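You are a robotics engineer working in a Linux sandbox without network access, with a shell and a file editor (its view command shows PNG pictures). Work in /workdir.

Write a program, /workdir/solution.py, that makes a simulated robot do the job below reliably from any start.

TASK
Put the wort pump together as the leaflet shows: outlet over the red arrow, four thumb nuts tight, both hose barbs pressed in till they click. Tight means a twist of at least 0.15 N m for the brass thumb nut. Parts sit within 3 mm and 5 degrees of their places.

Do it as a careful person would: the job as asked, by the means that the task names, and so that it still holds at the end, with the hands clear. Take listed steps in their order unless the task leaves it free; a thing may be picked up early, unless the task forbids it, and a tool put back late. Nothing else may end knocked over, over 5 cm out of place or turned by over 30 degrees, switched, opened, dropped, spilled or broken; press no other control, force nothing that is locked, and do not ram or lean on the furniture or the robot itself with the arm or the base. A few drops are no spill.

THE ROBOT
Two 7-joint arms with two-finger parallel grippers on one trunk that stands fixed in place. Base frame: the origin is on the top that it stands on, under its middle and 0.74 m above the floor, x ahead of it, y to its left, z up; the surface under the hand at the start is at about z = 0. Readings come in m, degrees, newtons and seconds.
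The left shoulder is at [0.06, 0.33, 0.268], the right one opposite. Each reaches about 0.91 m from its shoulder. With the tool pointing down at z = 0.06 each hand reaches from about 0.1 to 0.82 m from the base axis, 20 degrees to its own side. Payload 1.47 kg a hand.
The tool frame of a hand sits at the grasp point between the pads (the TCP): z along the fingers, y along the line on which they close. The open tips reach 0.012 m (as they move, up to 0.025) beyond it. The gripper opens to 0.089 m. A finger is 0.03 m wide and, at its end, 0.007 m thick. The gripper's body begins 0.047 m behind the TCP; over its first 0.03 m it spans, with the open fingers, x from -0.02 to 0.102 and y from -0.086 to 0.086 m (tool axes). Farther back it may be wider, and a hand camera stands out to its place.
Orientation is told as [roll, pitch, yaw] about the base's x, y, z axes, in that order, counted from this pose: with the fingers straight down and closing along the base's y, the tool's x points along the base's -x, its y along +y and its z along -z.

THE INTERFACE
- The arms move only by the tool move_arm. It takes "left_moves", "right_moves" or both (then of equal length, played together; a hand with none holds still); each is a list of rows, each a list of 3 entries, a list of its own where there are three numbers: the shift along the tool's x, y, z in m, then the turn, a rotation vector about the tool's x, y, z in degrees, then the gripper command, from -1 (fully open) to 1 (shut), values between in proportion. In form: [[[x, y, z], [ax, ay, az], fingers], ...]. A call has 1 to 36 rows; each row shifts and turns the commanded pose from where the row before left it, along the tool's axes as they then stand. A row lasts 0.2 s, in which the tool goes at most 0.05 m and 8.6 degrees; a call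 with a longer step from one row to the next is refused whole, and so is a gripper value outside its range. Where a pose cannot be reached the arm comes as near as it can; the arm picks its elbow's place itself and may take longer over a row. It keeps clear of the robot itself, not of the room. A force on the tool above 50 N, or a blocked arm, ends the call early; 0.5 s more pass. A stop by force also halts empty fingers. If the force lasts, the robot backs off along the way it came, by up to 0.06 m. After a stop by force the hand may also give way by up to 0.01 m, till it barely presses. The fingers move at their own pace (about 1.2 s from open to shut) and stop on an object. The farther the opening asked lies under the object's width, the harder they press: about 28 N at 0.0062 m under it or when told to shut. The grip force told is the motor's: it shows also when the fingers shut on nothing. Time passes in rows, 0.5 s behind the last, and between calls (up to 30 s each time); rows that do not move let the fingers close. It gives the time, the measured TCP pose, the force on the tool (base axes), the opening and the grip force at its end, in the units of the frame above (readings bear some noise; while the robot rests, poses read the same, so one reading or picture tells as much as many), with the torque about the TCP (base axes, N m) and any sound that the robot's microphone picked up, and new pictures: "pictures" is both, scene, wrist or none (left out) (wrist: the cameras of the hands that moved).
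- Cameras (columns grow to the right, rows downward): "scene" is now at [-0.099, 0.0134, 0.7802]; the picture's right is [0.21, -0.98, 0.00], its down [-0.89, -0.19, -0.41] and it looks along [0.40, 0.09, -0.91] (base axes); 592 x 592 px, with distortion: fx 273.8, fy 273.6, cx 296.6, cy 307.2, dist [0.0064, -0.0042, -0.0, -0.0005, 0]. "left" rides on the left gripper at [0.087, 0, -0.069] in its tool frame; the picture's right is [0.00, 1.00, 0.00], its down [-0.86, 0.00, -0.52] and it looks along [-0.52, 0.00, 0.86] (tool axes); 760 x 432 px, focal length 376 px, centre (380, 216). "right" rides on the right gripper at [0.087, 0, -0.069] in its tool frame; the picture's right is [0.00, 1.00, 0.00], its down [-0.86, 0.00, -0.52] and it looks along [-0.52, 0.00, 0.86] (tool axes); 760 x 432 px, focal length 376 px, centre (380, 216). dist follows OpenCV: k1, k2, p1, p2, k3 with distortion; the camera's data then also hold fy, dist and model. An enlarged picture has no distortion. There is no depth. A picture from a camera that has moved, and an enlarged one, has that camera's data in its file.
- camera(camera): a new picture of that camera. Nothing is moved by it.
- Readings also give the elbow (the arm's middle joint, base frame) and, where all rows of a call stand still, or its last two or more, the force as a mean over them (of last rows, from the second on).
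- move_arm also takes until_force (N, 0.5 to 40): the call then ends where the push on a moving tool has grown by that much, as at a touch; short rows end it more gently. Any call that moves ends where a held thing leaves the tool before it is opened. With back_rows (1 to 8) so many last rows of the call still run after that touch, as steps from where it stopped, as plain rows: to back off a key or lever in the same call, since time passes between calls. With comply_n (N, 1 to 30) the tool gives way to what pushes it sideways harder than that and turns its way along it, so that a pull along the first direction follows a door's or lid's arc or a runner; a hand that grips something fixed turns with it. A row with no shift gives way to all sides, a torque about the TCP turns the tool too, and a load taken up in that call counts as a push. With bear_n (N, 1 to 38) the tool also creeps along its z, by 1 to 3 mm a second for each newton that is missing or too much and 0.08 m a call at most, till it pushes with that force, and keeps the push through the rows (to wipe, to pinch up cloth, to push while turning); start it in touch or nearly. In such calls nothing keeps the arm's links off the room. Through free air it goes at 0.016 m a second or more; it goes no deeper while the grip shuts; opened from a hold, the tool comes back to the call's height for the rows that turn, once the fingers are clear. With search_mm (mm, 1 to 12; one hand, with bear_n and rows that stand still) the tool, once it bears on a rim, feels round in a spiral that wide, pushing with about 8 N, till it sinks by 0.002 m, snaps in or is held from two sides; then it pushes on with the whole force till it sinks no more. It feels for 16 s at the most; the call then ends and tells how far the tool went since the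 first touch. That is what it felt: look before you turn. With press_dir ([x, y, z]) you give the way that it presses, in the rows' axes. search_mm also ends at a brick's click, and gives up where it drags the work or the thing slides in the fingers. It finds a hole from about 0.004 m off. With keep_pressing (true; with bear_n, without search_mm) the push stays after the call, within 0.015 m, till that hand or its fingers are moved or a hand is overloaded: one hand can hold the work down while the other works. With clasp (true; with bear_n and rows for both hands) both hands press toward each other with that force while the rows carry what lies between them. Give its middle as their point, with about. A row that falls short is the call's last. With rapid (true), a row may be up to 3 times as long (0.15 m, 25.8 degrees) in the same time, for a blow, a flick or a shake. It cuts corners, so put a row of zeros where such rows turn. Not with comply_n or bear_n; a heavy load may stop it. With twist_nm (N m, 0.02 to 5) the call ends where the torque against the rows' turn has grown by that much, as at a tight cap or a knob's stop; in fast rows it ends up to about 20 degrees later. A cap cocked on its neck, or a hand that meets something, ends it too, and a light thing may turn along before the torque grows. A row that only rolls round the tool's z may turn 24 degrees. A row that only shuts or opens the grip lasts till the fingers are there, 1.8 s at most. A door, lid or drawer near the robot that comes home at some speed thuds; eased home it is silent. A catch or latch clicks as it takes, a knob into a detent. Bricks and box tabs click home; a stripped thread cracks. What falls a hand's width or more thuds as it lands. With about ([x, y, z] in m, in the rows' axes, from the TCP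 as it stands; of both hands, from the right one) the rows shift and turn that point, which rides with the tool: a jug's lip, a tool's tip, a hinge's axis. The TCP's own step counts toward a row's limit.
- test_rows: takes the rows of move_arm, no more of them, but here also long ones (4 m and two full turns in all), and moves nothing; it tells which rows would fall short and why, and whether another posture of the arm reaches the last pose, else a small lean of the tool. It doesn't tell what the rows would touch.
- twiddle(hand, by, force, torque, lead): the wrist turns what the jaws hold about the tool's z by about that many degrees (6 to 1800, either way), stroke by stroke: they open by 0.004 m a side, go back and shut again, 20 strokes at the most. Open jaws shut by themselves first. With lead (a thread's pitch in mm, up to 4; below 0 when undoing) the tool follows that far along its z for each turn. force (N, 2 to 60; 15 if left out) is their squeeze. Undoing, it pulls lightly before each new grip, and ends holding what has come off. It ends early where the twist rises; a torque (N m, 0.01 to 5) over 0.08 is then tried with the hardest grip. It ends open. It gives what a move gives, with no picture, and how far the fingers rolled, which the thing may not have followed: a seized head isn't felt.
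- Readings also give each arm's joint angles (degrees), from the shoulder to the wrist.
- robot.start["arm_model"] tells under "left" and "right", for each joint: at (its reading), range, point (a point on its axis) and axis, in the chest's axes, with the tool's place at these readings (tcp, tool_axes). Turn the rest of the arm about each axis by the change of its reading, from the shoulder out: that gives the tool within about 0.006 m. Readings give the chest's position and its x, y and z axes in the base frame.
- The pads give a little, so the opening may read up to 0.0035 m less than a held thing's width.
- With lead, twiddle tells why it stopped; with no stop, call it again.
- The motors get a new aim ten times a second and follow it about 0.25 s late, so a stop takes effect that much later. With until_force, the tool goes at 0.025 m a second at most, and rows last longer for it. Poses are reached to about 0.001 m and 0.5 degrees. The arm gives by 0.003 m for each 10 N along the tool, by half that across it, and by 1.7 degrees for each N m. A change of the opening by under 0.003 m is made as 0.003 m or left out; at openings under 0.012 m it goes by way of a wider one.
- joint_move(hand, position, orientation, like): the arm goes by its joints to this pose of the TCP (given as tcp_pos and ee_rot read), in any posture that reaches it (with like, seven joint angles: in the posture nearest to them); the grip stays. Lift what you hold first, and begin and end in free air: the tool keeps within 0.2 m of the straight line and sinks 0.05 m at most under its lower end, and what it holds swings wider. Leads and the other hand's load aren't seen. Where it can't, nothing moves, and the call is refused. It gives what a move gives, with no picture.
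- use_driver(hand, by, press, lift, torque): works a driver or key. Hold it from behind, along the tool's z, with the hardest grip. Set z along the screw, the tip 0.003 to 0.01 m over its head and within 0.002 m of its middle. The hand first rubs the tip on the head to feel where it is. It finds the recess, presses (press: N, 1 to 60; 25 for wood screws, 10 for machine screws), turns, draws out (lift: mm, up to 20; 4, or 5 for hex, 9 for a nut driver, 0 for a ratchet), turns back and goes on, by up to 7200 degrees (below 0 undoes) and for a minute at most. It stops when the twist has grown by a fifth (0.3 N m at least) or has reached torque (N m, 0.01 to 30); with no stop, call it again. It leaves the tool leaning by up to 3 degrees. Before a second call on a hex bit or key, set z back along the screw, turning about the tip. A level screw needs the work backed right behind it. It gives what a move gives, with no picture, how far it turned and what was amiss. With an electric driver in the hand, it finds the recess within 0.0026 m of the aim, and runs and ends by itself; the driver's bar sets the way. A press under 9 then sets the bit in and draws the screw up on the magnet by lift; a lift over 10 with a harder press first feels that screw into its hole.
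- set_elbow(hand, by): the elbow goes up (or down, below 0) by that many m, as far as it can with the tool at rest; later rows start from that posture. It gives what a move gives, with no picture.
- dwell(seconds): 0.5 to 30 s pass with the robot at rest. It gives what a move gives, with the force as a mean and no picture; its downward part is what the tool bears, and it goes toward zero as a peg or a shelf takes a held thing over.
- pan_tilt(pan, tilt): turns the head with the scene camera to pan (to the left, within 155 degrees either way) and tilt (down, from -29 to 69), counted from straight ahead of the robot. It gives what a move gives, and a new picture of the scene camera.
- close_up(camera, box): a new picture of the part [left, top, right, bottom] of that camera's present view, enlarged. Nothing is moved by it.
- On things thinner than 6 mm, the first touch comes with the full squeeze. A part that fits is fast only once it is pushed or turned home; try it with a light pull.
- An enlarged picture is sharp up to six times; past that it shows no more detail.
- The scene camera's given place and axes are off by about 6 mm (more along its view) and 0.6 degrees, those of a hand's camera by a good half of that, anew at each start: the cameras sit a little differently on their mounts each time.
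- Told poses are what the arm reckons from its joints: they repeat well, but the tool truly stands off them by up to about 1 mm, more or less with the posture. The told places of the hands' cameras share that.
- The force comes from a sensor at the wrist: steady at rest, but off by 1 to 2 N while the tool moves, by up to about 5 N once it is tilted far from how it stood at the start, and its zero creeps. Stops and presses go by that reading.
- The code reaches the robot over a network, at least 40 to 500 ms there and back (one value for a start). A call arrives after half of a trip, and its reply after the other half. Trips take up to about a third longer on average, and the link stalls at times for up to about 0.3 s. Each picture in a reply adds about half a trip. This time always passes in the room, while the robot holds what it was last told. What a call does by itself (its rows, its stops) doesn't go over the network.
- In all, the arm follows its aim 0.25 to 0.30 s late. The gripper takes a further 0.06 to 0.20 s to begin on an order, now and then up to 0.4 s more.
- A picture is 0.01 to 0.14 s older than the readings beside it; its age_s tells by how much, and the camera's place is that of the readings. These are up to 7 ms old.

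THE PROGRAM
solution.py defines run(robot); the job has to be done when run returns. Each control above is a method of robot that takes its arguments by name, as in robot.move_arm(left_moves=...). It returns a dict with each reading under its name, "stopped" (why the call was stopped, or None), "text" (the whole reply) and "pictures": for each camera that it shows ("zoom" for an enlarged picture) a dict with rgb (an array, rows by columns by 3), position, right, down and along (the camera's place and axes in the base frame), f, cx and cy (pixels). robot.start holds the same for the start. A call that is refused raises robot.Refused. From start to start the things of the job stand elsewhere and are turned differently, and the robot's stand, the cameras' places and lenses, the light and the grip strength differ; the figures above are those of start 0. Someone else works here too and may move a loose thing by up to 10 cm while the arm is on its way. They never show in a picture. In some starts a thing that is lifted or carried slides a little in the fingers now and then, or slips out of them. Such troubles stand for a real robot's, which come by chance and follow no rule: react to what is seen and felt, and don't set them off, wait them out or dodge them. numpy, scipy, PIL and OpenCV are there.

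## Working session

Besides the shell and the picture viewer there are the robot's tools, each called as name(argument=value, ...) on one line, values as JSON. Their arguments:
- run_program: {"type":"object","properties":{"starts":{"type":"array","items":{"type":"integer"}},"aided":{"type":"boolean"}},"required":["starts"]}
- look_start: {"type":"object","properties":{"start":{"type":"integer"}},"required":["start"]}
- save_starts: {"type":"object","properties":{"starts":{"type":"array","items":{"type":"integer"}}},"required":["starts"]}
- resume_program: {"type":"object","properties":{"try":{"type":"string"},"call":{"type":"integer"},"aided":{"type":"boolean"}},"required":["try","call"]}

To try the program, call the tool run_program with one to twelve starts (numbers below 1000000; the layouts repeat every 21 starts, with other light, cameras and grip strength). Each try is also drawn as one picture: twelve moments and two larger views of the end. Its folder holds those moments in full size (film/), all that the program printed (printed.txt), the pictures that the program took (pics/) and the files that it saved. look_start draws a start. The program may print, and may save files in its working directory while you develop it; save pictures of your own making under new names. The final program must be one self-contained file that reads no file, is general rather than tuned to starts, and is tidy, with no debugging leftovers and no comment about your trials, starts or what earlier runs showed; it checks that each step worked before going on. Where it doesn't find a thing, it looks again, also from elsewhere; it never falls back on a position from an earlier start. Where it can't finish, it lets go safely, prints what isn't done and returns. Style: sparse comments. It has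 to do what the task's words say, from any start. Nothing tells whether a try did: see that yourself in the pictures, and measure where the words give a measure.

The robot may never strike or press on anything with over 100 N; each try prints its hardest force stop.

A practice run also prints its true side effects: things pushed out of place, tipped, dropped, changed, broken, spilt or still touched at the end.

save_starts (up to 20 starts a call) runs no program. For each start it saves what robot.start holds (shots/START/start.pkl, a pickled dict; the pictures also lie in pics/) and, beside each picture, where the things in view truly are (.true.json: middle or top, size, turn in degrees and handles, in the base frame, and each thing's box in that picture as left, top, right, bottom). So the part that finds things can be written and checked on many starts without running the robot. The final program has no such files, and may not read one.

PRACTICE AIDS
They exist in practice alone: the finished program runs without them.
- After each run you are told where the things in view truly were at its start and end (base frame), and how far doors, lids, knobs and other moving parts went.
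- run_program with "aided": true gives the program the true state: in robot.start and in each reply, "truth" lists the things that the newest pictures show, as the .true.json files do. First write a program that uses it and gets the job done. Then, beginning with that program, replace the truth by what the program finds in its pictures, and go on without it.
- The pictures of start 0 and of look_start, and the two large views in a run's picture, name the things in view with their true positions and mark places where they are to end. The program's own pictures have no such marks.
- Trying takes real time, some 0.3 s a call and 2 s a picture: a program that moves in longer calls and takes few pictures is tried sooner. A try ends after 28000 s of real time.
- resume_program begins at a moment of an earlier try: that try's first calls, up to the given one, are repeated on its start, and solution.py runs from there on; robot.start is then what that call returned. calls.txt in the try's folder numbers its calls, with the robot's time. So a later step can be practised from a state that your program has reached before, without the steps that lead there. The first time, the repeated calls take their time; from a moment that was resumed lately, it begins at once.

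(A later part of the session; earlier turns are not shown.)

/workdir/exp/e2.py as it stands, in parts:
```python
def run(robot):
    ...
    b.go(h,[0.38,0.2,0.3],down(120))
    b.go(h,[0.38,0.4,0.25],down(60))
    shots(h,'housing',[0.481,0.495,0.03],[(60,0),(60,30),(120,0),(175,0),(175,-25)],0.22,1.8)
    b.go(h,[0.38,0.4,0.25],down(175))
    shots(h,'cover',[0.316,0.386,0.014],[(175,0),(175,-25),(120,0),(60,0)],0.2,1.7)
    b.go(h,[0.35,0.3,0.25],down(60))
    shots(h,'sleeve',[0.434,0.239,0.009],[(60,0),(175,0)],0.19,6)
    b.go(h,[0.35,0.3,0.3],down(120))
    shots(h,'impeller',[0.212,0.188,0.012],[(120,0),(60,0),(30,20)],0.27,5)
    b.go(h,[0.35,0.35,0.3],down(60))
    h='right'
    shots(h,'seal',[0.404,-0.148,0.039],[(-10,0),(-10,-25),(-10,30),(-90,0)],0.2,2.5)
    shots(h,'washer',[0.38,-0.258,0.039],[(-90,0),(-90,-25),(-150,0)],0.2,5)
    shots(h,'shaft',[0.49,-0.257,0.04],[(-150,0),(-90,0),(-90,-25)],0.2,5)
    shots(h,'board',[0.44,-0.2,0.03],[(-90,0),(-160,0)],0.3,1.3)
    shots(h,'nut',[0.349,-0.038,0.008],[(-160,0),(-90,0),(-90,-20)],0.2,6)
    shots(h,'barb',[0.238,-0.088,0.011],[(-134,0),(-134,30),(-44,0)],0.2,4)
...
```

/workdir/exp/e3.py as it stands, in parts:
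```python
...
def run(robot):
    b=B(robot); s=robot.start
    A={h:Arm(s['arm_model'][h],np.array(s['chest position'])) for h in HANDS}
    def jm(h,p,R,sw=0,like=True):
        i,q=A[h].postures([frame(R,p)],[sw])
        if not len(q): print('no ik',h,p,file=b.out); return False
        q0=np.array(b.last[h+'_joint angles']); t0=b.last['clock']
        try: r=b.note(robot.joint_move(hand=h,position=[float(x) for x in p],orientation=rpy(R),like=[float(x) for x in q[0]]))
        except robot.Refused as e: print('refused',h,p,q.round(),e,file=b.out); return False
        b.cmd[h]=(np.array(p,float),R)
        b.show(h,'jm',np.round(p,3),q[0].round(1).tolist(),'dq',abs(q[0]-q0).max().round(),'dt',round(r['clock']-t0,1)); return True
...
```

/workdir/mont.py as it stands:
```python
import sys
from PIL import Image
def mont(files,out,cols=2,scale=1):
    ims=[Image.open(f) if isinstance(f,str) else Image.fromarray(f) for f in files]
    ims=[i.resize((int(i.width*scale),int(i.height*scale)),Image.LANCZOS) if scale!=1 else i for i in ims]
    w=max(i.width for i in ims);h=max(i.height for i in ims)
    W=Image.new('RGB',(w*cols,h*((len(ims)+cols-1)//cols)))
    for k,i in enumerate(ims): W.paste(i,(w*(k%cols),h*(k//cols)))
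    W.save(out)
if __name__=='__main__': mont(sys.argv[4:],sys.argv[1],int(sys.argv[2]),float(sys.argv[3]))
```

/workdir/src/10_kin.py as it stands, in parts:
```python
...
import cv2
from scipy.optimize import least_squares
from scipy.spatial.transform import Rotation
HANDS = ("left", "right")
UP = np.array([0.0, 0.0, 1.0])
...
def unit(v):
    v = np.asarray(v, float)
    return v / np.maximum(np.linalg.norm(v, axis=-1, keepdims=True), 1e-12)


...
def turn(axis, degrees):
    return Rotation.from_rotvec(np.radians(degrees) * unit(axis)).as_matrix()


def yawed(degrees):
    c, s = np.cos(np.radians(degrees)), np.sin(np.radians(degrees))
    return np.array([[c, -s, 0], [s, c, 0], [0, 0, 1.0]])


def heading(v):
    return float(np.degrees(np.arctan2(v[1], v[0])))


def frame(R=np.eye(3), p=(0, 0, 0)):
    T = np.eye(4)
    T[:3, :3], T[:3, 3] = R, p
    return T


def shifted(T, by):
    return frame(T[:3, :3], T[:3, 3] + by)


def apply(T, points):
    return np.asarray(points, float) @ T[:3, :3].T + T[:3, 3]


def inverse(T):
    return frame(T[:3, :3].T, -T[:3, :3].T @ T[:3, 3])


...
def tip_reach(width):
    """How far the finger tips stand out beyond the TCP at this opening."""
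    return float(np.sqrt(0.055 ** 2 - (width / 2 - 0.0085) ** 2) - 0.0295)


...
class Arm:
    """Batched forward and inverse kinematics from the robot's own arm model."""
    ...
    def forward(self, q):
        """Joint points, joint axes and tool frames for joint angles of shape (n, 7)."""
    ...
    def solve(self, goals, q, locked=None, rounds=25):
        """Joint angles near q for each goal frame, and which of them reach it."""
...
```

```bash
cd /workdir; cat > src/20_shapes.py <<'E'


# ---------------------------------------------------------------- shapes

class Solid:
    """A box, or a cylinder about its own z, given by a frame and half sizes."""

    def __init__(self, T, half, cylinder=False, margin=0.0):
        self.T, self.half, self.cylinder, self.margin = T, np.asarray(half, float), cylinder, margin

    def at(self, T, margin=0.0):
        return Solid(T @ self.T, self.half, self.cylinder, self.margin + margin)

    def local(self, points):
        return (points - self.T[:3, 3]) @ self.T[:3, :3]

    def distance(self, points):
        p = self.local(points)
        x, y, z = p[..., 0], p[..., 1], np.abs(p[..., 2]) - self.half[2]
        if self.cylinder:
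            x = np.hypot(x, y) - self.half[0]
            y = np.minimum(x, 0)
        else:
            x, y = np.abs(x) - self.half[0], np.abs(y) - self.half[1]
        outside = np.sqrt(np.maximum(x, 0) ** 2 + np.maximum(y, 0) ** 2 + np.maximum(z, 0) ** 2)
        return outside + np.minimum(np.maximum(np.maximum(x, y), z), 0) - self.margin

    def hides(self, eye, points):
        """Which of the points this solid hides from the eye."""
        half = self.half + self.margin - np.minimum(0.0002, 0.4 * self.half)
        start = self.local(eye)
        ray = self.local(points) - start + 1e-12
        near, far = (-half - start) / ray, (half - start) / ray
        enter, leave = np.minimum(near, far), np.maximum(near, far)
        if self.cylinder:
            a, b = (ray[:, :2] ** 2).sum(1), ray[:, :2] @ start[:2]
            square = b * b - a * (start[:2] @ start[:2] - half[0] ** 2)
            root = np.sqrt(np.maximum(square, 0))
            enter[:, 0], leave[:, 0] = (-b - root) / a, (-b + root) / a
        return np.maximum(enter.max(1), 0) < np.minimum(leave.min(1), 1)


def box(low, high, margin=0.0):
    low, high = np.array(low, float), np.array(high, float)
    return Solid(frame(p=(low + high) / 2), (high - low) / 2, margin=margin)


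def post(radius, bottom, top, x=0.0, y=0.0, margin=0.0):
    return Solid(frame(p=(x, y, (bottom + top) / 2)), (radius, radius, (top - bottom) / 2), True, margin)


class Shape:
    """A part's solids and the edges that show in a picture. Sizes are given in mm."""

    def __init__(self, height, radius, symmetry=0):
        self.height, self.radius, self.symmetry = height / 1000, radius / 1000, symmetry
        self.solids, self.cones = [], []
        self.points, self.tangents = np.zeros((0, 3)), np.zeros((0, 3))
        self.spacing = float(np.clip(radius / 9, 1.2, 5))

    def _add(self, points, tangents):
        self.points = np.vstack([self.points, np.array(points) / 1000])
        self.tangents = np.vstack([self.tangents, tangents])
        return self

    def rings(self, *circles, x=0, y=0):
        for r, z in circles:
            a = np.linspace(0, 2 * np.pi, max(14, int(2 * np.pi * r / self.spacing)), endpoint=False)
            self._add(np.c_[x + r * np.cos(a), y + r * np.sin(a), z + 0 * a], np.c_[-np.sin(a), np.cos(a), 0 * a])
        return self

    def lathe(self, *profile, x=0, y=0, edges=True):
        for (r0, z0), (r1, z1) in zip(profile, profile[1:]):
            if z1 > z0:
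                self.solids.append(post(*np.array([min(r0, r1), z0, z1, x, y]) / 1000))
            if edges and z1 > z0 + 2:
                self.cones.append((x, y, r0, z0, r1, z1))
        return self.rings(*profile, x=x, y=y) if edges else self

    def slab(self, x0, x1, y0, y1, z0, z1, edges=True):
        self.solids.append(box(np.array([x0, y0, z0]) / 1000, np.array([x1, y1, z1]) / 1000))
        corners = np.array([(x0, y0), (x1, y0), (x1, y1), (x0, y1), (x0, y0)], float)
        for z in (z0, z1) if edges else ():
            for a, b in zip(corners, corners[1:]):
                t = np.linspace(0.04, 0.96, int(np.linalg.norm(b - a) / self.spacing))[:, None]
                self._add(np.c_[a + t * (b - a), z + 0 * t], np.tile([*unit(b - a), 0], (len(t), 1)))
        return self

    def bolt_holes(self, *circles):
        for x, y in STUDS_MM:
            self.rings(*circles, x=x, y=y)
        return self

    def edges(self, T, eye, blockers=()):
        """Points and tangents, in the part's frame, of the edges that the eye sees."""
        local_eye = apply(inverse(T), eye)
        points, tangents = [self.points], [self.tangents]
        for x, y, r0, z0, r1, z1 in self.cones:
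            towards = local_eye[:2] * 1000 - (x, y)
            spread = np.arccos(min(1, r0 / max(np.linalg.norm(towards), 1e-6)))
            t = np.linspace(0.1, 0.9, max(2, int((z1 - z0) / self.spacing)))[:, None]
            for a in np.arctan2(towards[1], towards[0]) + np.array([spread, -spread]):
                p, q = (np.array([x + r * np.cos(a), y + r * np.sin(a), z]) for r, z in ((r0, z0), (r1, z1)))
                points.append((p + t * (q - p)) / 1000)
                tangents.append(np.tile(unit(q - p), (len(t), 1)))
        points, tangents = np.vstack(points), np.vstack(tangents)
        seen = ~hidden(self.solids, local_eye, points)
        points, tangents = points[seen], tangents[seen]
        seen = ~hidden(blockers, eye, apply(T, points))
        return points[seen], tangents[seen]


def hidden(solids, eye, points):
    result = np.zeros(len(points), bool)
    for solid in solids:
        result |= solid.hides(eye, points)
    return result


STUDS_MM = ((34, 34), (-34, -34), (34, -34), (-34, 34))


def build_shapes():
    motor = (Shape(131, 60, 360).slab(-75, 75, -60, 60, 0, 8).lathe((37, 8), (37, 78), edges=False)
             .slab(-44, 44, -44, 44, 78, 88).rings((18.8, 88)))
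    for x, y in STUDS_MM:
        motor.lathe((3, 88), (3, 130), (2, 131), x=x, y=y)
    barb = Shape(45, 14).lathe((5.5, 0), (6.3, 1), (6.3, 12), (10, 12), (11, 13), (11, 23), (10, 24), (6.5, 24),
                               (5, 31), (6.5, 31), (5, 38), (6.5, 38), (4.9, 45))
    return {
        "motor": motor,
        "board": Shape(28, 110, 360).slab(-100, 100, -85, 85, 0, 28)
        .rings((7.5, 28), x=-70, y=55).rings((7.5, 28), y=55),
        "housing": Shape(50, 40, 360).lathe((18, 0), (18, 22), edges=False).slab(-44, 44, -44, 44, 22, 28)
        .bolt_holes((3.7, 28)).lathe((29, 28), (29, 40), (24.6, 40), (24.6, 46)).rings((21.5, 46))
        .slab(29, 52, -6.5, 6.5, 26, 39, edges=False).lathe((11, 24), (11, 49.7), x=62).rings((6.9, 49.8), x=62),
        "shaft": Shape(48, 9).lathe((3.4, 0), (4, 0.6), (4, 47.4), (3.4, 48)),
        "washer": Shape(5, 11).lathe((10.5, 0), (11, 0.5), (11, 4.5), (10.5, 5))
        .rings((5.1, 5), (5.1, 0)),
        "impeller": Shape(23, 20).lathe((13, 0), (13, 13), (20, 13), (20, 15), (8, 15), (8, 23))
        .rings((4.6, 22.8), (4.6, 0.2)),
        "seal": Shape(6, 29).lathe((29, 0.4), (29, 5.6)).rings((25.2, 5.7)),
        "sleeve": Shape(18, 9).lathe((6.4, 0), (6.9, 0.5), (6.9, 17.5), (6.4, 18)).rings((4, 18), (4, 0)),
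        "cover": Shape(28, 40, 90).slab(-44, 44, -44, 44, 0, 8).bolt_holes((3.7, 8))
        .lathe((12, 8), (12, 27.6)).rings((6.9, 27.7)),
        "nut": Shape(16, 11).lathe((8, 0), (8, 4), (10.3, 4), (11.2, 4.9), (11.2, 15.2), (10.3, 16))
        .rings((3.8, 16), (3.8, 0)),
        "red barb": barb,
        "blue barb": barb,
    }


SHAPES = build_shapes()


class Part:
    def __init__(self, kind, T):
        self.kind, self.T = kind, T
        self.shape = SHAPES[kind]
        self.fitted = False

    @property
    def middle(self):
        return apply(self.T, (0, 0, self.shape.height / 2))

    def solids(self, margin=0.0):
        return [solid.at(self.T, margin) for solid in self.shape.solids]
E
cat > src/30_space.py <<'E'


# ---------------------------------------------------------------- free space

BENCH = (0.85, 1.2)
LEAFLET_WIDTH, LEAFLET_SLANT, LEAFLET_LEAN = 0.42, 0.30, 25.0
TABLE = box((-3, -3, -1), (3, 3, 0))
CAMERA_MAST = [post(0.056, 0, 0.07, margin=0.004), box((-0.13, -0.03, 0.07), (0.07, 0.03, 0.112), 0.003),
               Solid(frame(turn((0, 1, 0), -13), (-0.085, 0, 0.45)), (0.034, 0.018, 0.37), margin=0.004),
               box((-0.2, -0.08, 0.72), (-0.05, 0.08, 0.9))]


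def hand_balls(width):
    """Balls (x, y, z, radius) in the tool frame that fill the gripper and its camera."""
    h, tip = width / 2, tip_reach(width)
    balls = [(0, 0, -0.14, 0.042), (0.093, 0, -0.086, 0.023), (0.06, 0, -0.105, 0.014)]
    for s in (1, -1):
        balls += [(x, s * (h + 0.0035), tip - z, 0.004)
                  for x in (-0.011, -0.004, 0.004, 0.011) for z in (0.004, 0.012)]
        balls += [(x, s * (h + 0.008), tip - z, 0.009) for x in (-0.008, 0.008) for z in (0.026, 0.039)]
        balls += [(x, s * (h + 0.011), tip - 0.055, 0.013) for x in (-0.006, 0.006)]
        balls += [(0, s * (0.045 + 0.65 * h), -0.06, 0.013), (0, s * 0.026, -0.076, 0.031),
                  (0, s * 0.018, -0.11, 0.038)]
    return np.array(balls)


def placed_balls(tools, balls):
    tools = np.asarray(tools)
    return np.einsum("nij,mj->nmi", tools[:, :3, :3], balls[:, :3]) + tools[:, None, :3, 3]


def link_balls(arm, q):
    """Centres (n, m, 3) and radii of balls along the links, the column and upper arm first; and the tool frames."""
    points, axes, tools = arm.forward(q)
    shoulder, upper, elbow, wrist, flange = (points[:, i] for i in (0, 2, 3, 4, 6))
    fore = wrist + axes[:, 4] * ((elbow - wrist) * axes[:, 4]).sum(1, keepdims=True)
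    knuckle = flange - 0.097 * tools[:, :3, 2]
    bulge = 0.06 * arm.sense * axes[:, 1]
    balls = [(shoulder * (1, 1, k), r) for k, r in ((0.0, 0.064), (0.25, 0.054), (0.5, 0.054), (0.75, 0.054))]
    balls += [(shoulder, 0.058), (shoulder + bulge, 0.058)]
    balls += [(shoulder + (upper - shoulder) * k + bulge * b, 0.056) for k, b in ((0.25, 0.8), (0.5, 0.2), (0.75, 0))]
    balls += [(elbow + s * 0.045 * axes[:, 3], 0.056) for s in (1, -1)]
    balls += [(fore + (wrist - fore) * k, 0.05) for k in (0.05, 0.25, 0.45, 0.65, 0.83)]
    balls += [(wrist + s * 0.025 * axes[:, 5], 0.048) for s in (1, -1)]
    balls += [(knuckle, 0.048), ((knuckle + flange) / 2, 0.042)]
    return np.stack([b[0] for b in balls], 1), np.array([b[1] for b in balls]), tools


def gap_to_solids(centres, radii, solids):
    """Least gap between each row of balls and any of the solids."""
    gap = np.full(len(centres), 0.2)
    flat = centres.reshape(-1, 3)
    floor = (centres[..., 2] - radii).min(0)
    for solid in solids:
        top = solid.T[2, 3] + np.abs(solid.T[2, :3]) @ solid.half + solid.margin
        near = floor < top + 0.06
        if len(flat) and near.any():
            gap = np.minimum(gap, (solid.distance(centres[:, near]) - radii[near]).min(1))
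    return gap


def gap_between(centres, radii, others, other_radii):
    square = ((centres ** 2).sum(-1)[:, :, None] + (others ** 2).sum(-1)[:, None, :]
              - 2 * centres @ others.transpose(0, 2, 1))
    return (np.sqrt(np.maximum(square, 0)) - radii[:, None] - other_radii).min((1, 2))


def arm_balls(arm, q, balls):
    links, radii, tools = link_balls(arm, q)
    return np.hstack([links, placed_balls(tools, balls)]), np.r_[radii, balls[:, 3]]


def arm_gaps(arm, q, balls, solids, other):
    """For each posture, the least gap of the links and of the hand to the solids, the other arm and itself."""
    links, radii, tools = link_balls(arm, q)
    hand = placed_balls(tools, balls)
    link_gap = np.minimum(gap_to_solids(links[:, 4:], radii[4:], solids),
                          gap_between(links[:, 4:], radii[4:], *other))
    link_gap = np.minimum(link_gap, gap_between(links[:, -4:], radii[-4:], links[:, :7], radii[:7]) + 0.012)
    hand_gap = np.minimum(gap_to_solids(hand, balls[:, 3], solids), gap_between(hand, balls[:, 3], *other))
    return link_gap, np.minimum(hand_gap, gap_between(hand, balls[:, 3], links[:, :9], radii[:9]))


def find_route(arm, start, goal, gaps, wanted=0.025):
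    """Postures that lead from start to goal by straight joint moves with room to spare, or None."""
    ends = np.array([start, goal], float)
    end_gaps = gaps(ends)

    def passable(a, b):
        q = np.linspace(a, b, max(3, int(np.abs(b - a).max() / 3) + 2))
        away = np.abs(q[:, None] - ends).max(2)
        need = np.minimum(wanted, (np.minimum(end_gaps, wanted) - 0.004 + 0.0007 * away).min(1))
        return bool((gaps(q) >= need).all())

    if passable(*ends):
        return [ends[1]]
    rng = np.random.default_rng(1)
    tools = arm.forward(ends)[2]
    offsets = np.c_[rng.normal(0, 0.06, (40, 2)), rng.uniform(0.02, 0.25, 40)]
    goals = np.array([shifted(tools[i % 2], d) for i, d in enumerate(offsets)])
    near, reached = arm.solve(goals, ends[np.arange(40) % 2])
    free = ends[0] + rng.uniform(-0.2, 1.2, (260, 7)) * (ends[1] - ends[0])
    free[:, 0] += rng.normal(0, 25, 260)
    free[:, 1], free[:, 3] = rng.uniform(-60, 15, 260), rng.uniform(85, 150, 260)
    free[:, 4] *= 0.5
    free[:, 5] = 180 - free[:, 1] - free[:, 3]
    nodes = np.clip(np.vstack([near[reached], free]), arm.low + 3, arm.high - 3)
    nodes = np.vstack([ends, nodes[gaps(nodes) > min(wanted, end_gaps.min() + 0.01)][:140]])
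    length = np.linalg.norm((nodes[:, None] - nodes) * (1, 1, 0.6, 1, 0.5, 0.5, 0.3), axis=2) + 25
    checked = set()
    for _ in range(400):
        total, before = dijkstra(length, indices=0, return_predecessors=True)
        if not np.isfinite(total[1]):
            break
        path = [1]
        while path[0]:
            path.insert(0, before[path[0]])
        for a, b in zip(path, path[1:]):
            if (a, b) not in checked and not passable(nodes[a], nodes[b]):
                length[a, b] = length[b, a] = np.inf
                break
            checked.add((a, b))
        else:
            return list(nodes[path[1:]])
    return None
E
sed -i 's/^from scipy.optimize import least_squares/from scipy.sparse.csgraph import dijkstra/' src/10_kin.py
cat > src/40_vision.py <<'E'


# ---------------------------------------------------------------- pictures

class View:
    """A picture with its camera."""

    def __init__(self, picture, mount=np.eye(4)):
        self.rgb = np.ascontiguousarray(picture["rgb"][..., :3])
        u, _, vt = np.linalg.svd(np.stack([picture[k] for k in ("right", "down", "along")], 1))
        self.T = frame(u @ vt, picture["position"]) @ mount
        self.eye = self.T[:3, 3]
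        self.f = float(picture["f"])
        self.centre = np.array([picture["cx"], picture["cy"]], float) - 0.5
        self.size = np.array(self.rgb.shape[1::-1])
        self.smooth = cv2.GaussianBlur(np.log(self.rgb.astype(np.float32) + 25), (0, 0), 0.9)
        self.grain = float(np.median(np.linalg.norm(np.diff(self.smooth[::4], axis=1), axis=2)))
        self.fields = {}

    def project(self, points):
        q = (np.asarray(points) - self.eye) @ self.T[:3, :3]
        return self.centre + self.f * q[..., :2] / np.maximum(q[..., 2:], 1e-3)

    def hit(self, pixels, z):
        """Where the rays through these pixels meet the level plane at height z."""
        q = (np.asarray(pixels, float) - self.centre) / self.f
        rays = np.concatenate([q, np.ones_like(q[..., :1])], -1) @ self.T[:3, :3].T
        return self.eye + rays * (z - self.eye[2]) / np.minimum(rays[..., 2:], -1e-3)

    def contains(self, pixels, border=3):
        return ((pixels >= border) & (pixels < self.size - 1 - border)).all(-1)

    def scale(self, point):
        """Pixels per metre at this point."""
        return self.f / max((point - self.eye) @ self.T[:3, 2], 0.02)

    def outline(self, T, points, tangents):
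        pixels = self.project(apply(T, points))
        along = unit(self.project(apply(T, points + 1e-4 * tangents)) - pixels)
        return pixels, along[:, ::-1] * (1, -1)

    def nearest_edges(self, pixels, normals, radius):
        """The likeliest edge along each normal, with a weight from 0 to 1."""
        t = np.arange(-radius - 1, radius + 1.01, 0.5)
        grid = (pixels[:, None] + t[:, None] * normals[:, None]).astype(np.float32)
        strip = cv2.remap(self.smooth, grid[..., 0], grid[..., 1], cv2.INTER_CUBIC, borderMode=cv2.BORDER_REPLICATE)
        slope = np.linalg.norm(strip[:, 2:] - strip[:, :-2], axis=2)
        before, middle, after, t = slope[:, :-2], slope[:, 1:-1], slope[:, 2:], t[2:-2]
        peaks = (middle >= before) & (middle >= after)
        best = np.arange(len(pixels)), np.argmax(peaks * np.sqrt(middle) * np.exp(-(t / radius) ** 2), 1)
        a, b, c = before[best], middle[best], after[best]
        offset = t[best[1]] + 0.25 * np.clip((a - c) / (a - 2 * b + c - 1e-9), -2, 2)
        weight = np.clip((b - 1.5 * self.grain - 0.008) / 0.05, 0, 1) * peaks[best] * self.contains(pixels)
        return pixels + offset[:, None] * normals, weight

    def field(self, step):
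        """Edge strength times the doubled edge angle, as complex numbers, at one pixel for each step."""
        if step not in self.fields:
            small = cv2.resize(self.smooth, None, fx=1 / step, fy=1 / step, interpolation=cv2.INTER_AREA)
            gradient = cv2.Sobel(small, -1, 1, 0, scale=1 / 8) + 1j * cv2.Sobel(small, -1, 0, 1, scale=1 / 8)
            doubled = (gradient ** 2).sum(2)
            doubled /= np.abs(doubled) + (0.035 + 1.5 * self.grain) ** 2
            self.fields[step] = doubled.astype(np.complex64)
        return self.fields[step]


def align(view, shape, T, reach, blockers=(), plane=UP):
    """Slide the shape by up to reach within a plane to where its edges match best: (match, frame)."""
    middle = apply(T, (0, 0, shape.height / 2))
    scale = view.scale(middle)
    step = int(np.clip(round(scale * max(shape.radius / 40, 0.0005)), 1, 8))
    pixels, normals = view.outline(T, *shape.edges(T, view.eye, blockers))
    inside = view.contains(pixels)
    if inside.sum() < max(20, 0.55 * len(pixels)):
        return 0.0, T
    r = int(reach * scale / step) + 1
    field = np.pad(view.field(step), r + 1)
    cells = np.round((pixels[inside] + 0.5) / step - 0.5).astype(int) + 1
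    total = np.zeros((2 * r + 1, 2 * r + 1), np.complex64)
    for (u, v), n in zip(cells, ((normals[inside] @ (1, -1j)) ** 2).astype(np.complex64)):
        total += n * field[v:v + 2 * r + 1, u:u + 2 * r + 1]
    v, u = np.unravel_index(np.argmax(total.real), total.shape)
    ray = view.T[:3, :3] @ [*(view.project(middle) + step * np.array([u - r, v - r]) - view.centre) / view.f, 1]
    moved = view.eye + ray * ((middle - view.eye) @ plane) / (ray @ plane)
    return float(total.real[v, u] / (0.5 * (len(cells) + len(pixels)))), shifted(T, moved - middle)


def adjust(shape, views, place, spread, radii, blockers=()):
    """Parameters x, of the given spread, for which the frames place(x) lay the shape on the views' edges.

    Also gives the share of the shape's edges that were found."""
    spread = np.asarray(spread, float)
    free = np.flatnonzero(spread)
    x, share = np.zeros(len(spread)), 0.0
    for radius in radii:
        matches = []
        for view, T in zip(views, place(x)):
            points, tangents = shape.edges(T, view.eye, blockers)
            pixels, normals = view.outline(T, points, tangents)
            inside = view.contains(pixels)
            if inside.sum() < 15:
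                return x, 0.0
            hits, weight = view.nearest_edges(pixels[inside], normals[inside], radius)
            matches.append((points[inside], normals[inside], hits, weight))
        weight = np.concatenate([m[3] for m in matches])

        def misses(y):
            return np.concatenate([((view.project(apply(T, points)) - hits) * normals).sum(1)
                                   for view, T, (points, normals, hits, _) in zip(views, place(y), matches)])

        miss = misses(x)
        J = np.stack([(misses(x + 0.01 * spread * (np.arange(len(x)) == i)) - miss) * 100 for i in free], 1)
        step = np.zeros(len(free))
        for softness in (2, 1.4, 1, 1):
            w = weight / (1 + ((miss + J @ step) / (softness * max(0.6, radius / 4))) ** 2) / 4
            step = np.linalg.solve(J.T @ (w[:, None] * J) + np.eye(len(free)),
                                   -J.T @ (w * miss) - x[free] / spread[free])
        x[free] += step * spread[free]
        share = float(np.mean(weight * (np.abs(miss + J @ step) < 1.1)))
    return x, share


def nudged(T, x, axes=np.eye(3), pivot=(0, 0, 0)):
    """The frame shifted by x[:3] and turned by x[3:] degrees about its pivot, both along the given axes."""
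    R = Rotation.from_rotvec(np.radians(axes @ x[3:6])).as_matrix()
    about = apply(T, pivot)
    return frame(R @ T[:3, :3], about + R @ (T[:3, 3] - about) + axes @ x[:3])


def fit(view, shape, T, spread, blockers=(), axes=np.eye(3), reach=0.0015):
    """Refine a frame on one view: (share of edges found, frame)."""
    pivot = (0, 0, shape.height / 2)
    first = max(3.0, reach * view.scale(T[:3, 3]))
    radii = [first, first] + [max(2.5, first / k) for k in (1.6, 2.5, 4)] + [2]
    x, share = adjust(shape, [view], lambda y: [nudged(T, y, axes, pivot)], spread, radii, blockers)
    return share, nudged(T, x, axes, pivot)


def greenness(rgb):
    """Where a picture shows the green bench top."""
    r, g, b = cv2.GaussianBlur(rgb, (0, 0), 1.0).astype(np.float32).transpose(2, 0, 1) + 4
    return (g > 1.09 * r) & (g > 1.02 * b) & (g > 25)


def from_above(views, cell=0.005, extent=1.2):
    """Table points on a grid, and for each whether a view shows green there (1), something else (0) or nothing."""
    ticks = np.arange(-extent, extent, cell)
    grid = np.stack([*np.meshgrid(ticks, ticks, indexing="ij"), np.zeros((len(ticks),) * 2)], -1)
    green = np.full(grid.shape[:2], np.nan)
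    for view in views:
        pixels = view.project(grid)
        inside = view.contains(pixels)
        u, v = np.round(pixels[inside]).astype(int).T
        green[inside] = np.fmax(green[inside], greenness(view.rgb)[v, u])
    return grid, green


def find_bench(view):
    """The bench's frame: origin in the middle of its edge at the wall, x toward the wall."""
    grid, green = from_above([view])
    mask = cv2.morphologyEx((green == 1).astype(np.uint8), cv2.MORPH_OPEN, np.ones((4, 4), np.uint8))
    _, labels, stats, centres = cv2.connectedComponentsWithStats(mask)
    main = 1 + np.argmax(stats[1:, 4])
    keep = [i for i in range(1, len(stats))
            if stats[i, 4] > 40 and np.linalg.norm(centres[i] - centres[main]) < 150]
    points = grid[np.isin(labels, keep)][::3]
    best = None
    for yaw in np.arange(-90, 90, 0.5):
        local = points @ yawed(yaw)
        low, high = np.percentile(local[:, :2], (0.1, 99.9), axis=0)
        cost = np.maximum(high - low - BENCH, 0).sum() * 3 + (high - low).sum()
        if best is None or cost < best[0]:
            best = cost, frame(yawed(yaw), yawed(yaw) @ (high[0], (low[1] + high[1]) / 2, 0))
    return best[1]


def find_leaflet(view, bench):
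    """The leaflet's frame: origin in the middle of its foot, z up along its face, x into it."""
    green = cv2.GaussianBlur(greenness(view.rgb).astype(np.float32), (0, 0), 0.8)
    half, lean = LEAFLET_WIDTH / 2, turn((0, 1, 0), LEAFLET_LEAN)
    along, up = np.linspace(-half, half, 40), np.linspace(0.01, 0.14, 10)
    rim = np.vstack([np.c_[0 * along, along, 0 * along], np.c_[0 * up, 0 * up + half, up],
                     np.c_[0 * up, 0 * up - half, up]])
    outward = np.repeat([(0, 0, -1), (0, 1, 0), (0, -1, 0)], (40, 10, 10), 0) * 0.007
    offsets = np.stack(np.meshgrid(np.arange(-0.36, -0.1, 0.005), np.arange(-0.4, 0.4, 0.005), [0.0]), -1)
    offsets = apply(bench, offsets.reshape(-1, 3))
    best = None
    for yaw in np.arange(-16, 17, 2):
        R = bench[:3, :3] @ yawed(yaw) @ lean
        score = 0
        for sign in (1, -1):
            pixels = view.project(offsets[:, None] + (rim + sign * outward) @ R.T).astype(np.float32)
            score = score + sign * cv2.remap(green, pixels[..., 0], pixels[..., 1], cv2.INTER_LINEAR).sum(1)
        if best is None or score.max() > best[0]:
            best = score.max(), frame(R, offsets[np.argmax(score)])
    return best[1]
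E
cat > exp/t1.py <<'E'
import pickle,time,sys
sys.path.insert(0,'/workdir')
from mont import mont
for f in ('10_kin','20_shapes','30_space','40_vision'): exec(open(f'/workdir/src/{f}.py').read())
ims=[]
for n in range(20):
    s=pickle.load(open(f'/workdir/shots/{n}/start.pkl','rb')); v=View(s['pictures']['scene']); t=time.time()
    B=find_bench(v); Lf=find_leaflet(v,B); l=inverse(B)@Lf
    print(n,round(heading(B[:3,0]),1),B[:2,3].round(3),l[:2,3].round(3),round(heading(l[:3,1])-90),round(time.time()-t,1),end=' | ')
    im=v.rgb.copy()
    cv2.polylines(im,[v.project(apply(B,[(0,.6,0),(0,-.6,0),(-.85,-.6,0),(-.85,.6,0)])).astype(np.int32)],True,(255,0,255),1)
    cv2.polylines(im,[v.project(apply(Lf,[(0,.21,0),(0,-.21,0),(0,-.21,.3),(0,.21,.3)])).astype(np.int32)],True,(255,0,0),1)
    if n in(0,14):
      for h in HANDS:
        a=Arm(s['arm_model'][h],np.array(s['chest position'])); c,r=arm_balls(a,np.array([s[h+'_joint angles']]),hand_balls(0.089))
        for p,rr in zip(c[0],r): cv2.circle(im,tuple(v.project(p).astype(int)),int(rr*v.scale(p)),(0,0,255),1)
    ims.append(im)
mont([ims[i] for i in (0,14,3,9,15,16)],'/workdir/pics/a.png',3,0.9)
E
python3 exp/t1.py
```

```text
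0 -45.0 [ 0.614 -0.146] [-0.21  -0.025] 0 1.0 | 1 -45.0 [ 0.628 -0.156] [-0.225 -0.005] 0 0.8 | 2 -0.5 [0.807 0.189] [-0.24 -0.04] 6 0.8 | 3 0.5 [ 0.778 -0.128] [-0.24   0.055] 4 0.8 | 4 -44.5 [ 0.63  -0.207] [-0.24   0.035] -2 0.8 | 5 0.0 [ 0.955 -0.12 ] [-0.36  0.06] -8 0.8 | 6 -44.0 [ 0.601 -0.192] [-0.26   0.065] 2 0.9 | 7 -45.5 [ 0.568 -0.195] [-0.24   0.085] 0 0.8 | 8 -45.0 [ 0.658 -0.17 ] [-0.24   0.015] 0 0.8 | 9 0.0 [ 0.77  -0.103] [-0.22  -0.085] -4 0.8 | 10 -44.0 [ 0.635 -0.208] [-0.225 -0.03 ] 0 0.9 | 11 -42.5 [ 0.752 -0.324] [-0.11 -0.14] -6 0.8 | 12 -45.0 [ 0.631 -0.219] [-0.225 -0.005] 2 0.8 | 13 -45.0 [ 0.631 -0.209] [-0.215  0.025] -2 0.8 | 14 0.0 [0.8   0.102] [-0.23   0.025] -4 0.8 | 15 0.5 [ 0.808 -0.118] [-0.235 -0.005] -2 0.8 | 16 -1.0 [0.796 0.173] [-0.23  -0.065] -4 0.9 | 17 -0.5 [ 0.785 -0.113] [-0.225 -0.065] -4 0.9 | 18 -45.0 [ 0.631 -0.209] [-0.215 -0.01 ] 0 0.9 | 19 -44.0 [ 0.631 -0.204] [-0.23   0.015] 0 0.8 | 
```

View /workdir/pics/a.png

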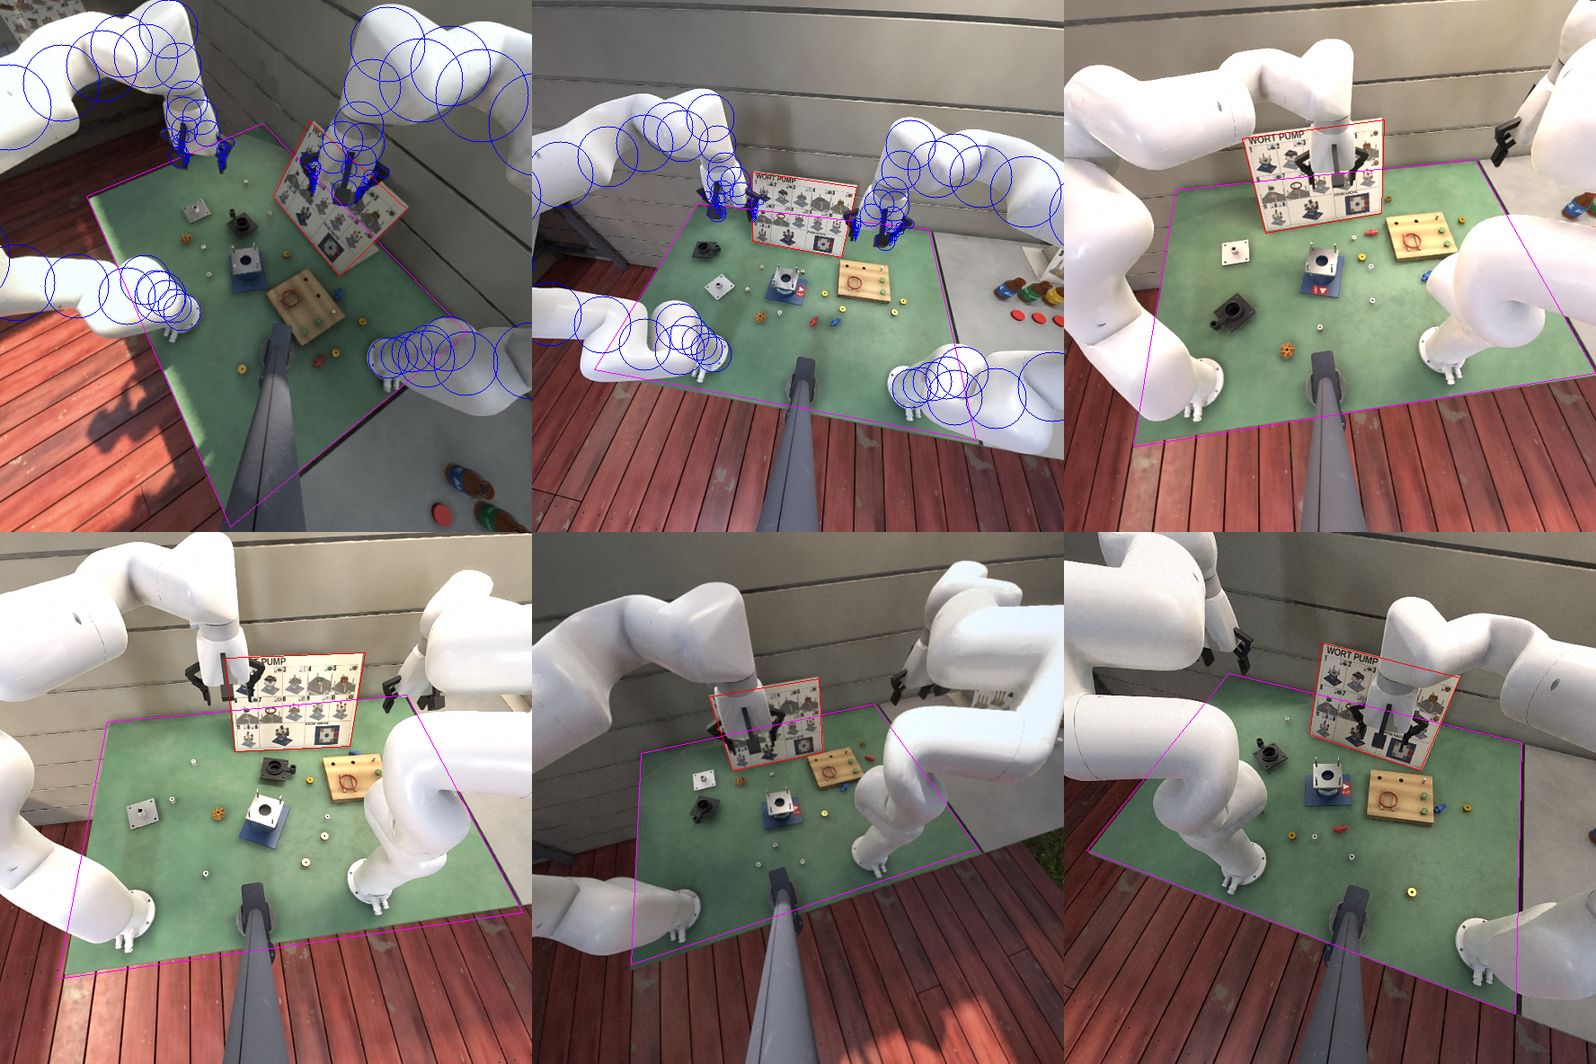

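```bash
cd /workdir; python3 - <<'E'
s=open('src/40_vision.py').read()
a=s.index('def greenness'); b=s.index('def from_above')
s=s[:a]+'''def chroma(rgb):
    """Red and blue against green, as logarithms, with the camera's colour cast taken out by the bench's green."""
    logs = np.log(cv2.GaussianBlur(rgb.astype(np.float32), (0, 0), 1.0) + 6)
    colour = logs[..., ::2] - logs[..., 1:2]
    sample, bench = colour[::4, ::4].reshape(-1, 2), BENCH_GREEN
    for window in (0.2, 0.12, 0.08):
        near = sample[np.linalg.norm(sample - bench, axis=1) < window]
        if len(near) > 200:
            bench = np.median(near, 0)
    return colour - bench + BENCH_GREEN


def greenness(rgb):
    colour = chroma(rgb)
    return (colour.sum(2) < 0.6 * BENCH_GREEN.sum()) & (colour.max(2) < -0.06)


'''+s[b:]
s=s.replace("class View:","BENCH_GREEN = np.array([-0.32, -0.28], np.float32)\n\n\nclass View:")
open('src/40_vision.py','w').write(s)
E
cat >> exp/t1.py <<'E'
L=pickle.load(open('/workdir/runs/006_start6/log.pkl','rb')); ims=[]
s=pickle.load(open(f'/workdir/shots/6/start.pkl','rb'))
for i in (0,3):
    v=View(L[i]['pic']); im=v.rgb.copy()
    for h in HANDS:
        a=Arm(s['arm_model'][h],np.array(s['chest position'])); c,r=arm_balls(a,np.array([L[i]['state'][h+'_joint angles']]),hand_balls(L[i]['state'][h+'_width']))
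        for p,rr in zip(c[0],r):
            if (p-v.eye)@v.T[:3,2]>0.15: cv2.circle(im,tuple(v.project(p).astype(int)),int(rr*v.scale(p)),(0,0,255),1)
    ims.append(im[::-1,::-1].copy())
mont(ims,'/workdir/pics/b.png',2,1)
for n in range(20):
    s=pickle.load(open(f'/workdir/shots/{n}/start.pkl','rb'))
    for c in s['pictures']:
        rgb=s['pictures'][c]['rgb']; l=np.log(cv2.GaussianBlur(rgb.astype(np.float32),(0,0),1.0)+6); print((l[5,5,::2]-l[5,5,1]-chroma(rgb)[5,5]+BENCH_GREEN).round(2),end='')
E
python3 exp/t1.py
```

```text
0 -45.0 [ 0.611 -0.144] [-0.21  -0.025] 0 1.0 | 1 -44.5 [ 0.631 -0.156] [-0.23 -0.01] 0 0.9 | 2 -0.5 [0.812 0.19 ] [-0.24 -0.04] 6 0.9 | 3 0.0 [ 0.79 -0.13] [-0.245  0.055] 4 1.0 | 4 -44.5 [ 0.635 -0.212] [-0.245  0.03 ] 0 1.0 | 5 0.0 [ 0.8  -0.12] [-0.235  0.045] 2 0.9 | 6 -44.5 [ 0.602 -0.195] [-0.26  0.06] 4 1.0 | 7 -45.0 [ 0.572 -0.193] [-0.24  0.08] 0 1.0 | 8 -44.5 [ 0.632 -0.215] [-0.245  0.065] 0 0.9 | 9 0.5 [ 0.778 -0.098] [-0.225 -0.09 ] -4 0.9 | 10 -44.0 [ 0.632 -0.207] [-0.22  -0.025] 0 0.9 | 11 -45.0 [ 0.621 -0.229] [-0.285  0.055] -4 0.8 | 12 -45.5 [ 0.631 -0.223] [-0.225  0.   ] 2 0.9 | 13 -45.0 [ 0.636 -0.214] [-0.215  0.02 ] 0 0.9 | 14 0.0 [0.8   0.102] [-0.23  0.03] -4 0.9 | 15 0.5 [ 0.816 -0.12 ] [-0.24  -0.005] -2 0.9 | 16 -0.5 [0.798 0.176] [-0.235 -0.065] -4 0.9 | 17 -0.5 [ 0.786 -0.114] [-0.225 -0.065] -4 0.9 | 18 -44.5 [ 0.636 -0.207] [-0.215 -0.02 ] 0 0.9 | 19 -44.5 [ 0.629 -0.208] [-0.23   0.015] 0 0.8 | [-0.26 -0.18][-0.18 -0.24][-0.2  -0.22][-0.21 -0.25][-0.21 -0.29][-0.18 -0.29][-0.2  -0.21][-0.23 -0.19][-0.27 -0.17][-0.17 -0.24][-0.19 -0.25][-0.16 -0.26][-0.18 -0.22][-0.2  -0.16][-0.2 -0.2][-0.34 -0.13][-0.24 -0.19][-0.17 -0.22][-0.21 -0.23][-0.29 -0.22][-0.22 -0.26][-0.18 -0.21][-0.19 -0.23][-0.2 -0.2][-0.11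 -0.28][-0.22 -0.22][-0.16 -0.27][-0.21 -0.24][-0.14 -0.29][-0.15 -0.26][-0.27 -0.16][-0.25 -0.19][-0.2  -0.22][-0.33 -0.16][-0.24 -0.19][-0.28 -0.18][-0.21 -0.2 ][-0.18 -0.22][-0.22 -0.19][-0.17 -0.23][-0.24 -0.22][-0.24 -0.22][-0.24 -0.17][-0.19 -0.21][-0.23 -0.17][-0.22 -0.19][-0.14 -0.28][-0.17 -0.24][-0.2  -0.22][-0.2  -0.24][-0.27 -0.22][-0.26 -0.21][-0.22 -0.23][-0.2  -0.24][-0.16 -0.28][-0.17 -0.26][-0.23 -0.23][-0.28 -0.13][-0.23 -0.18][-0.22 -0.19]
```

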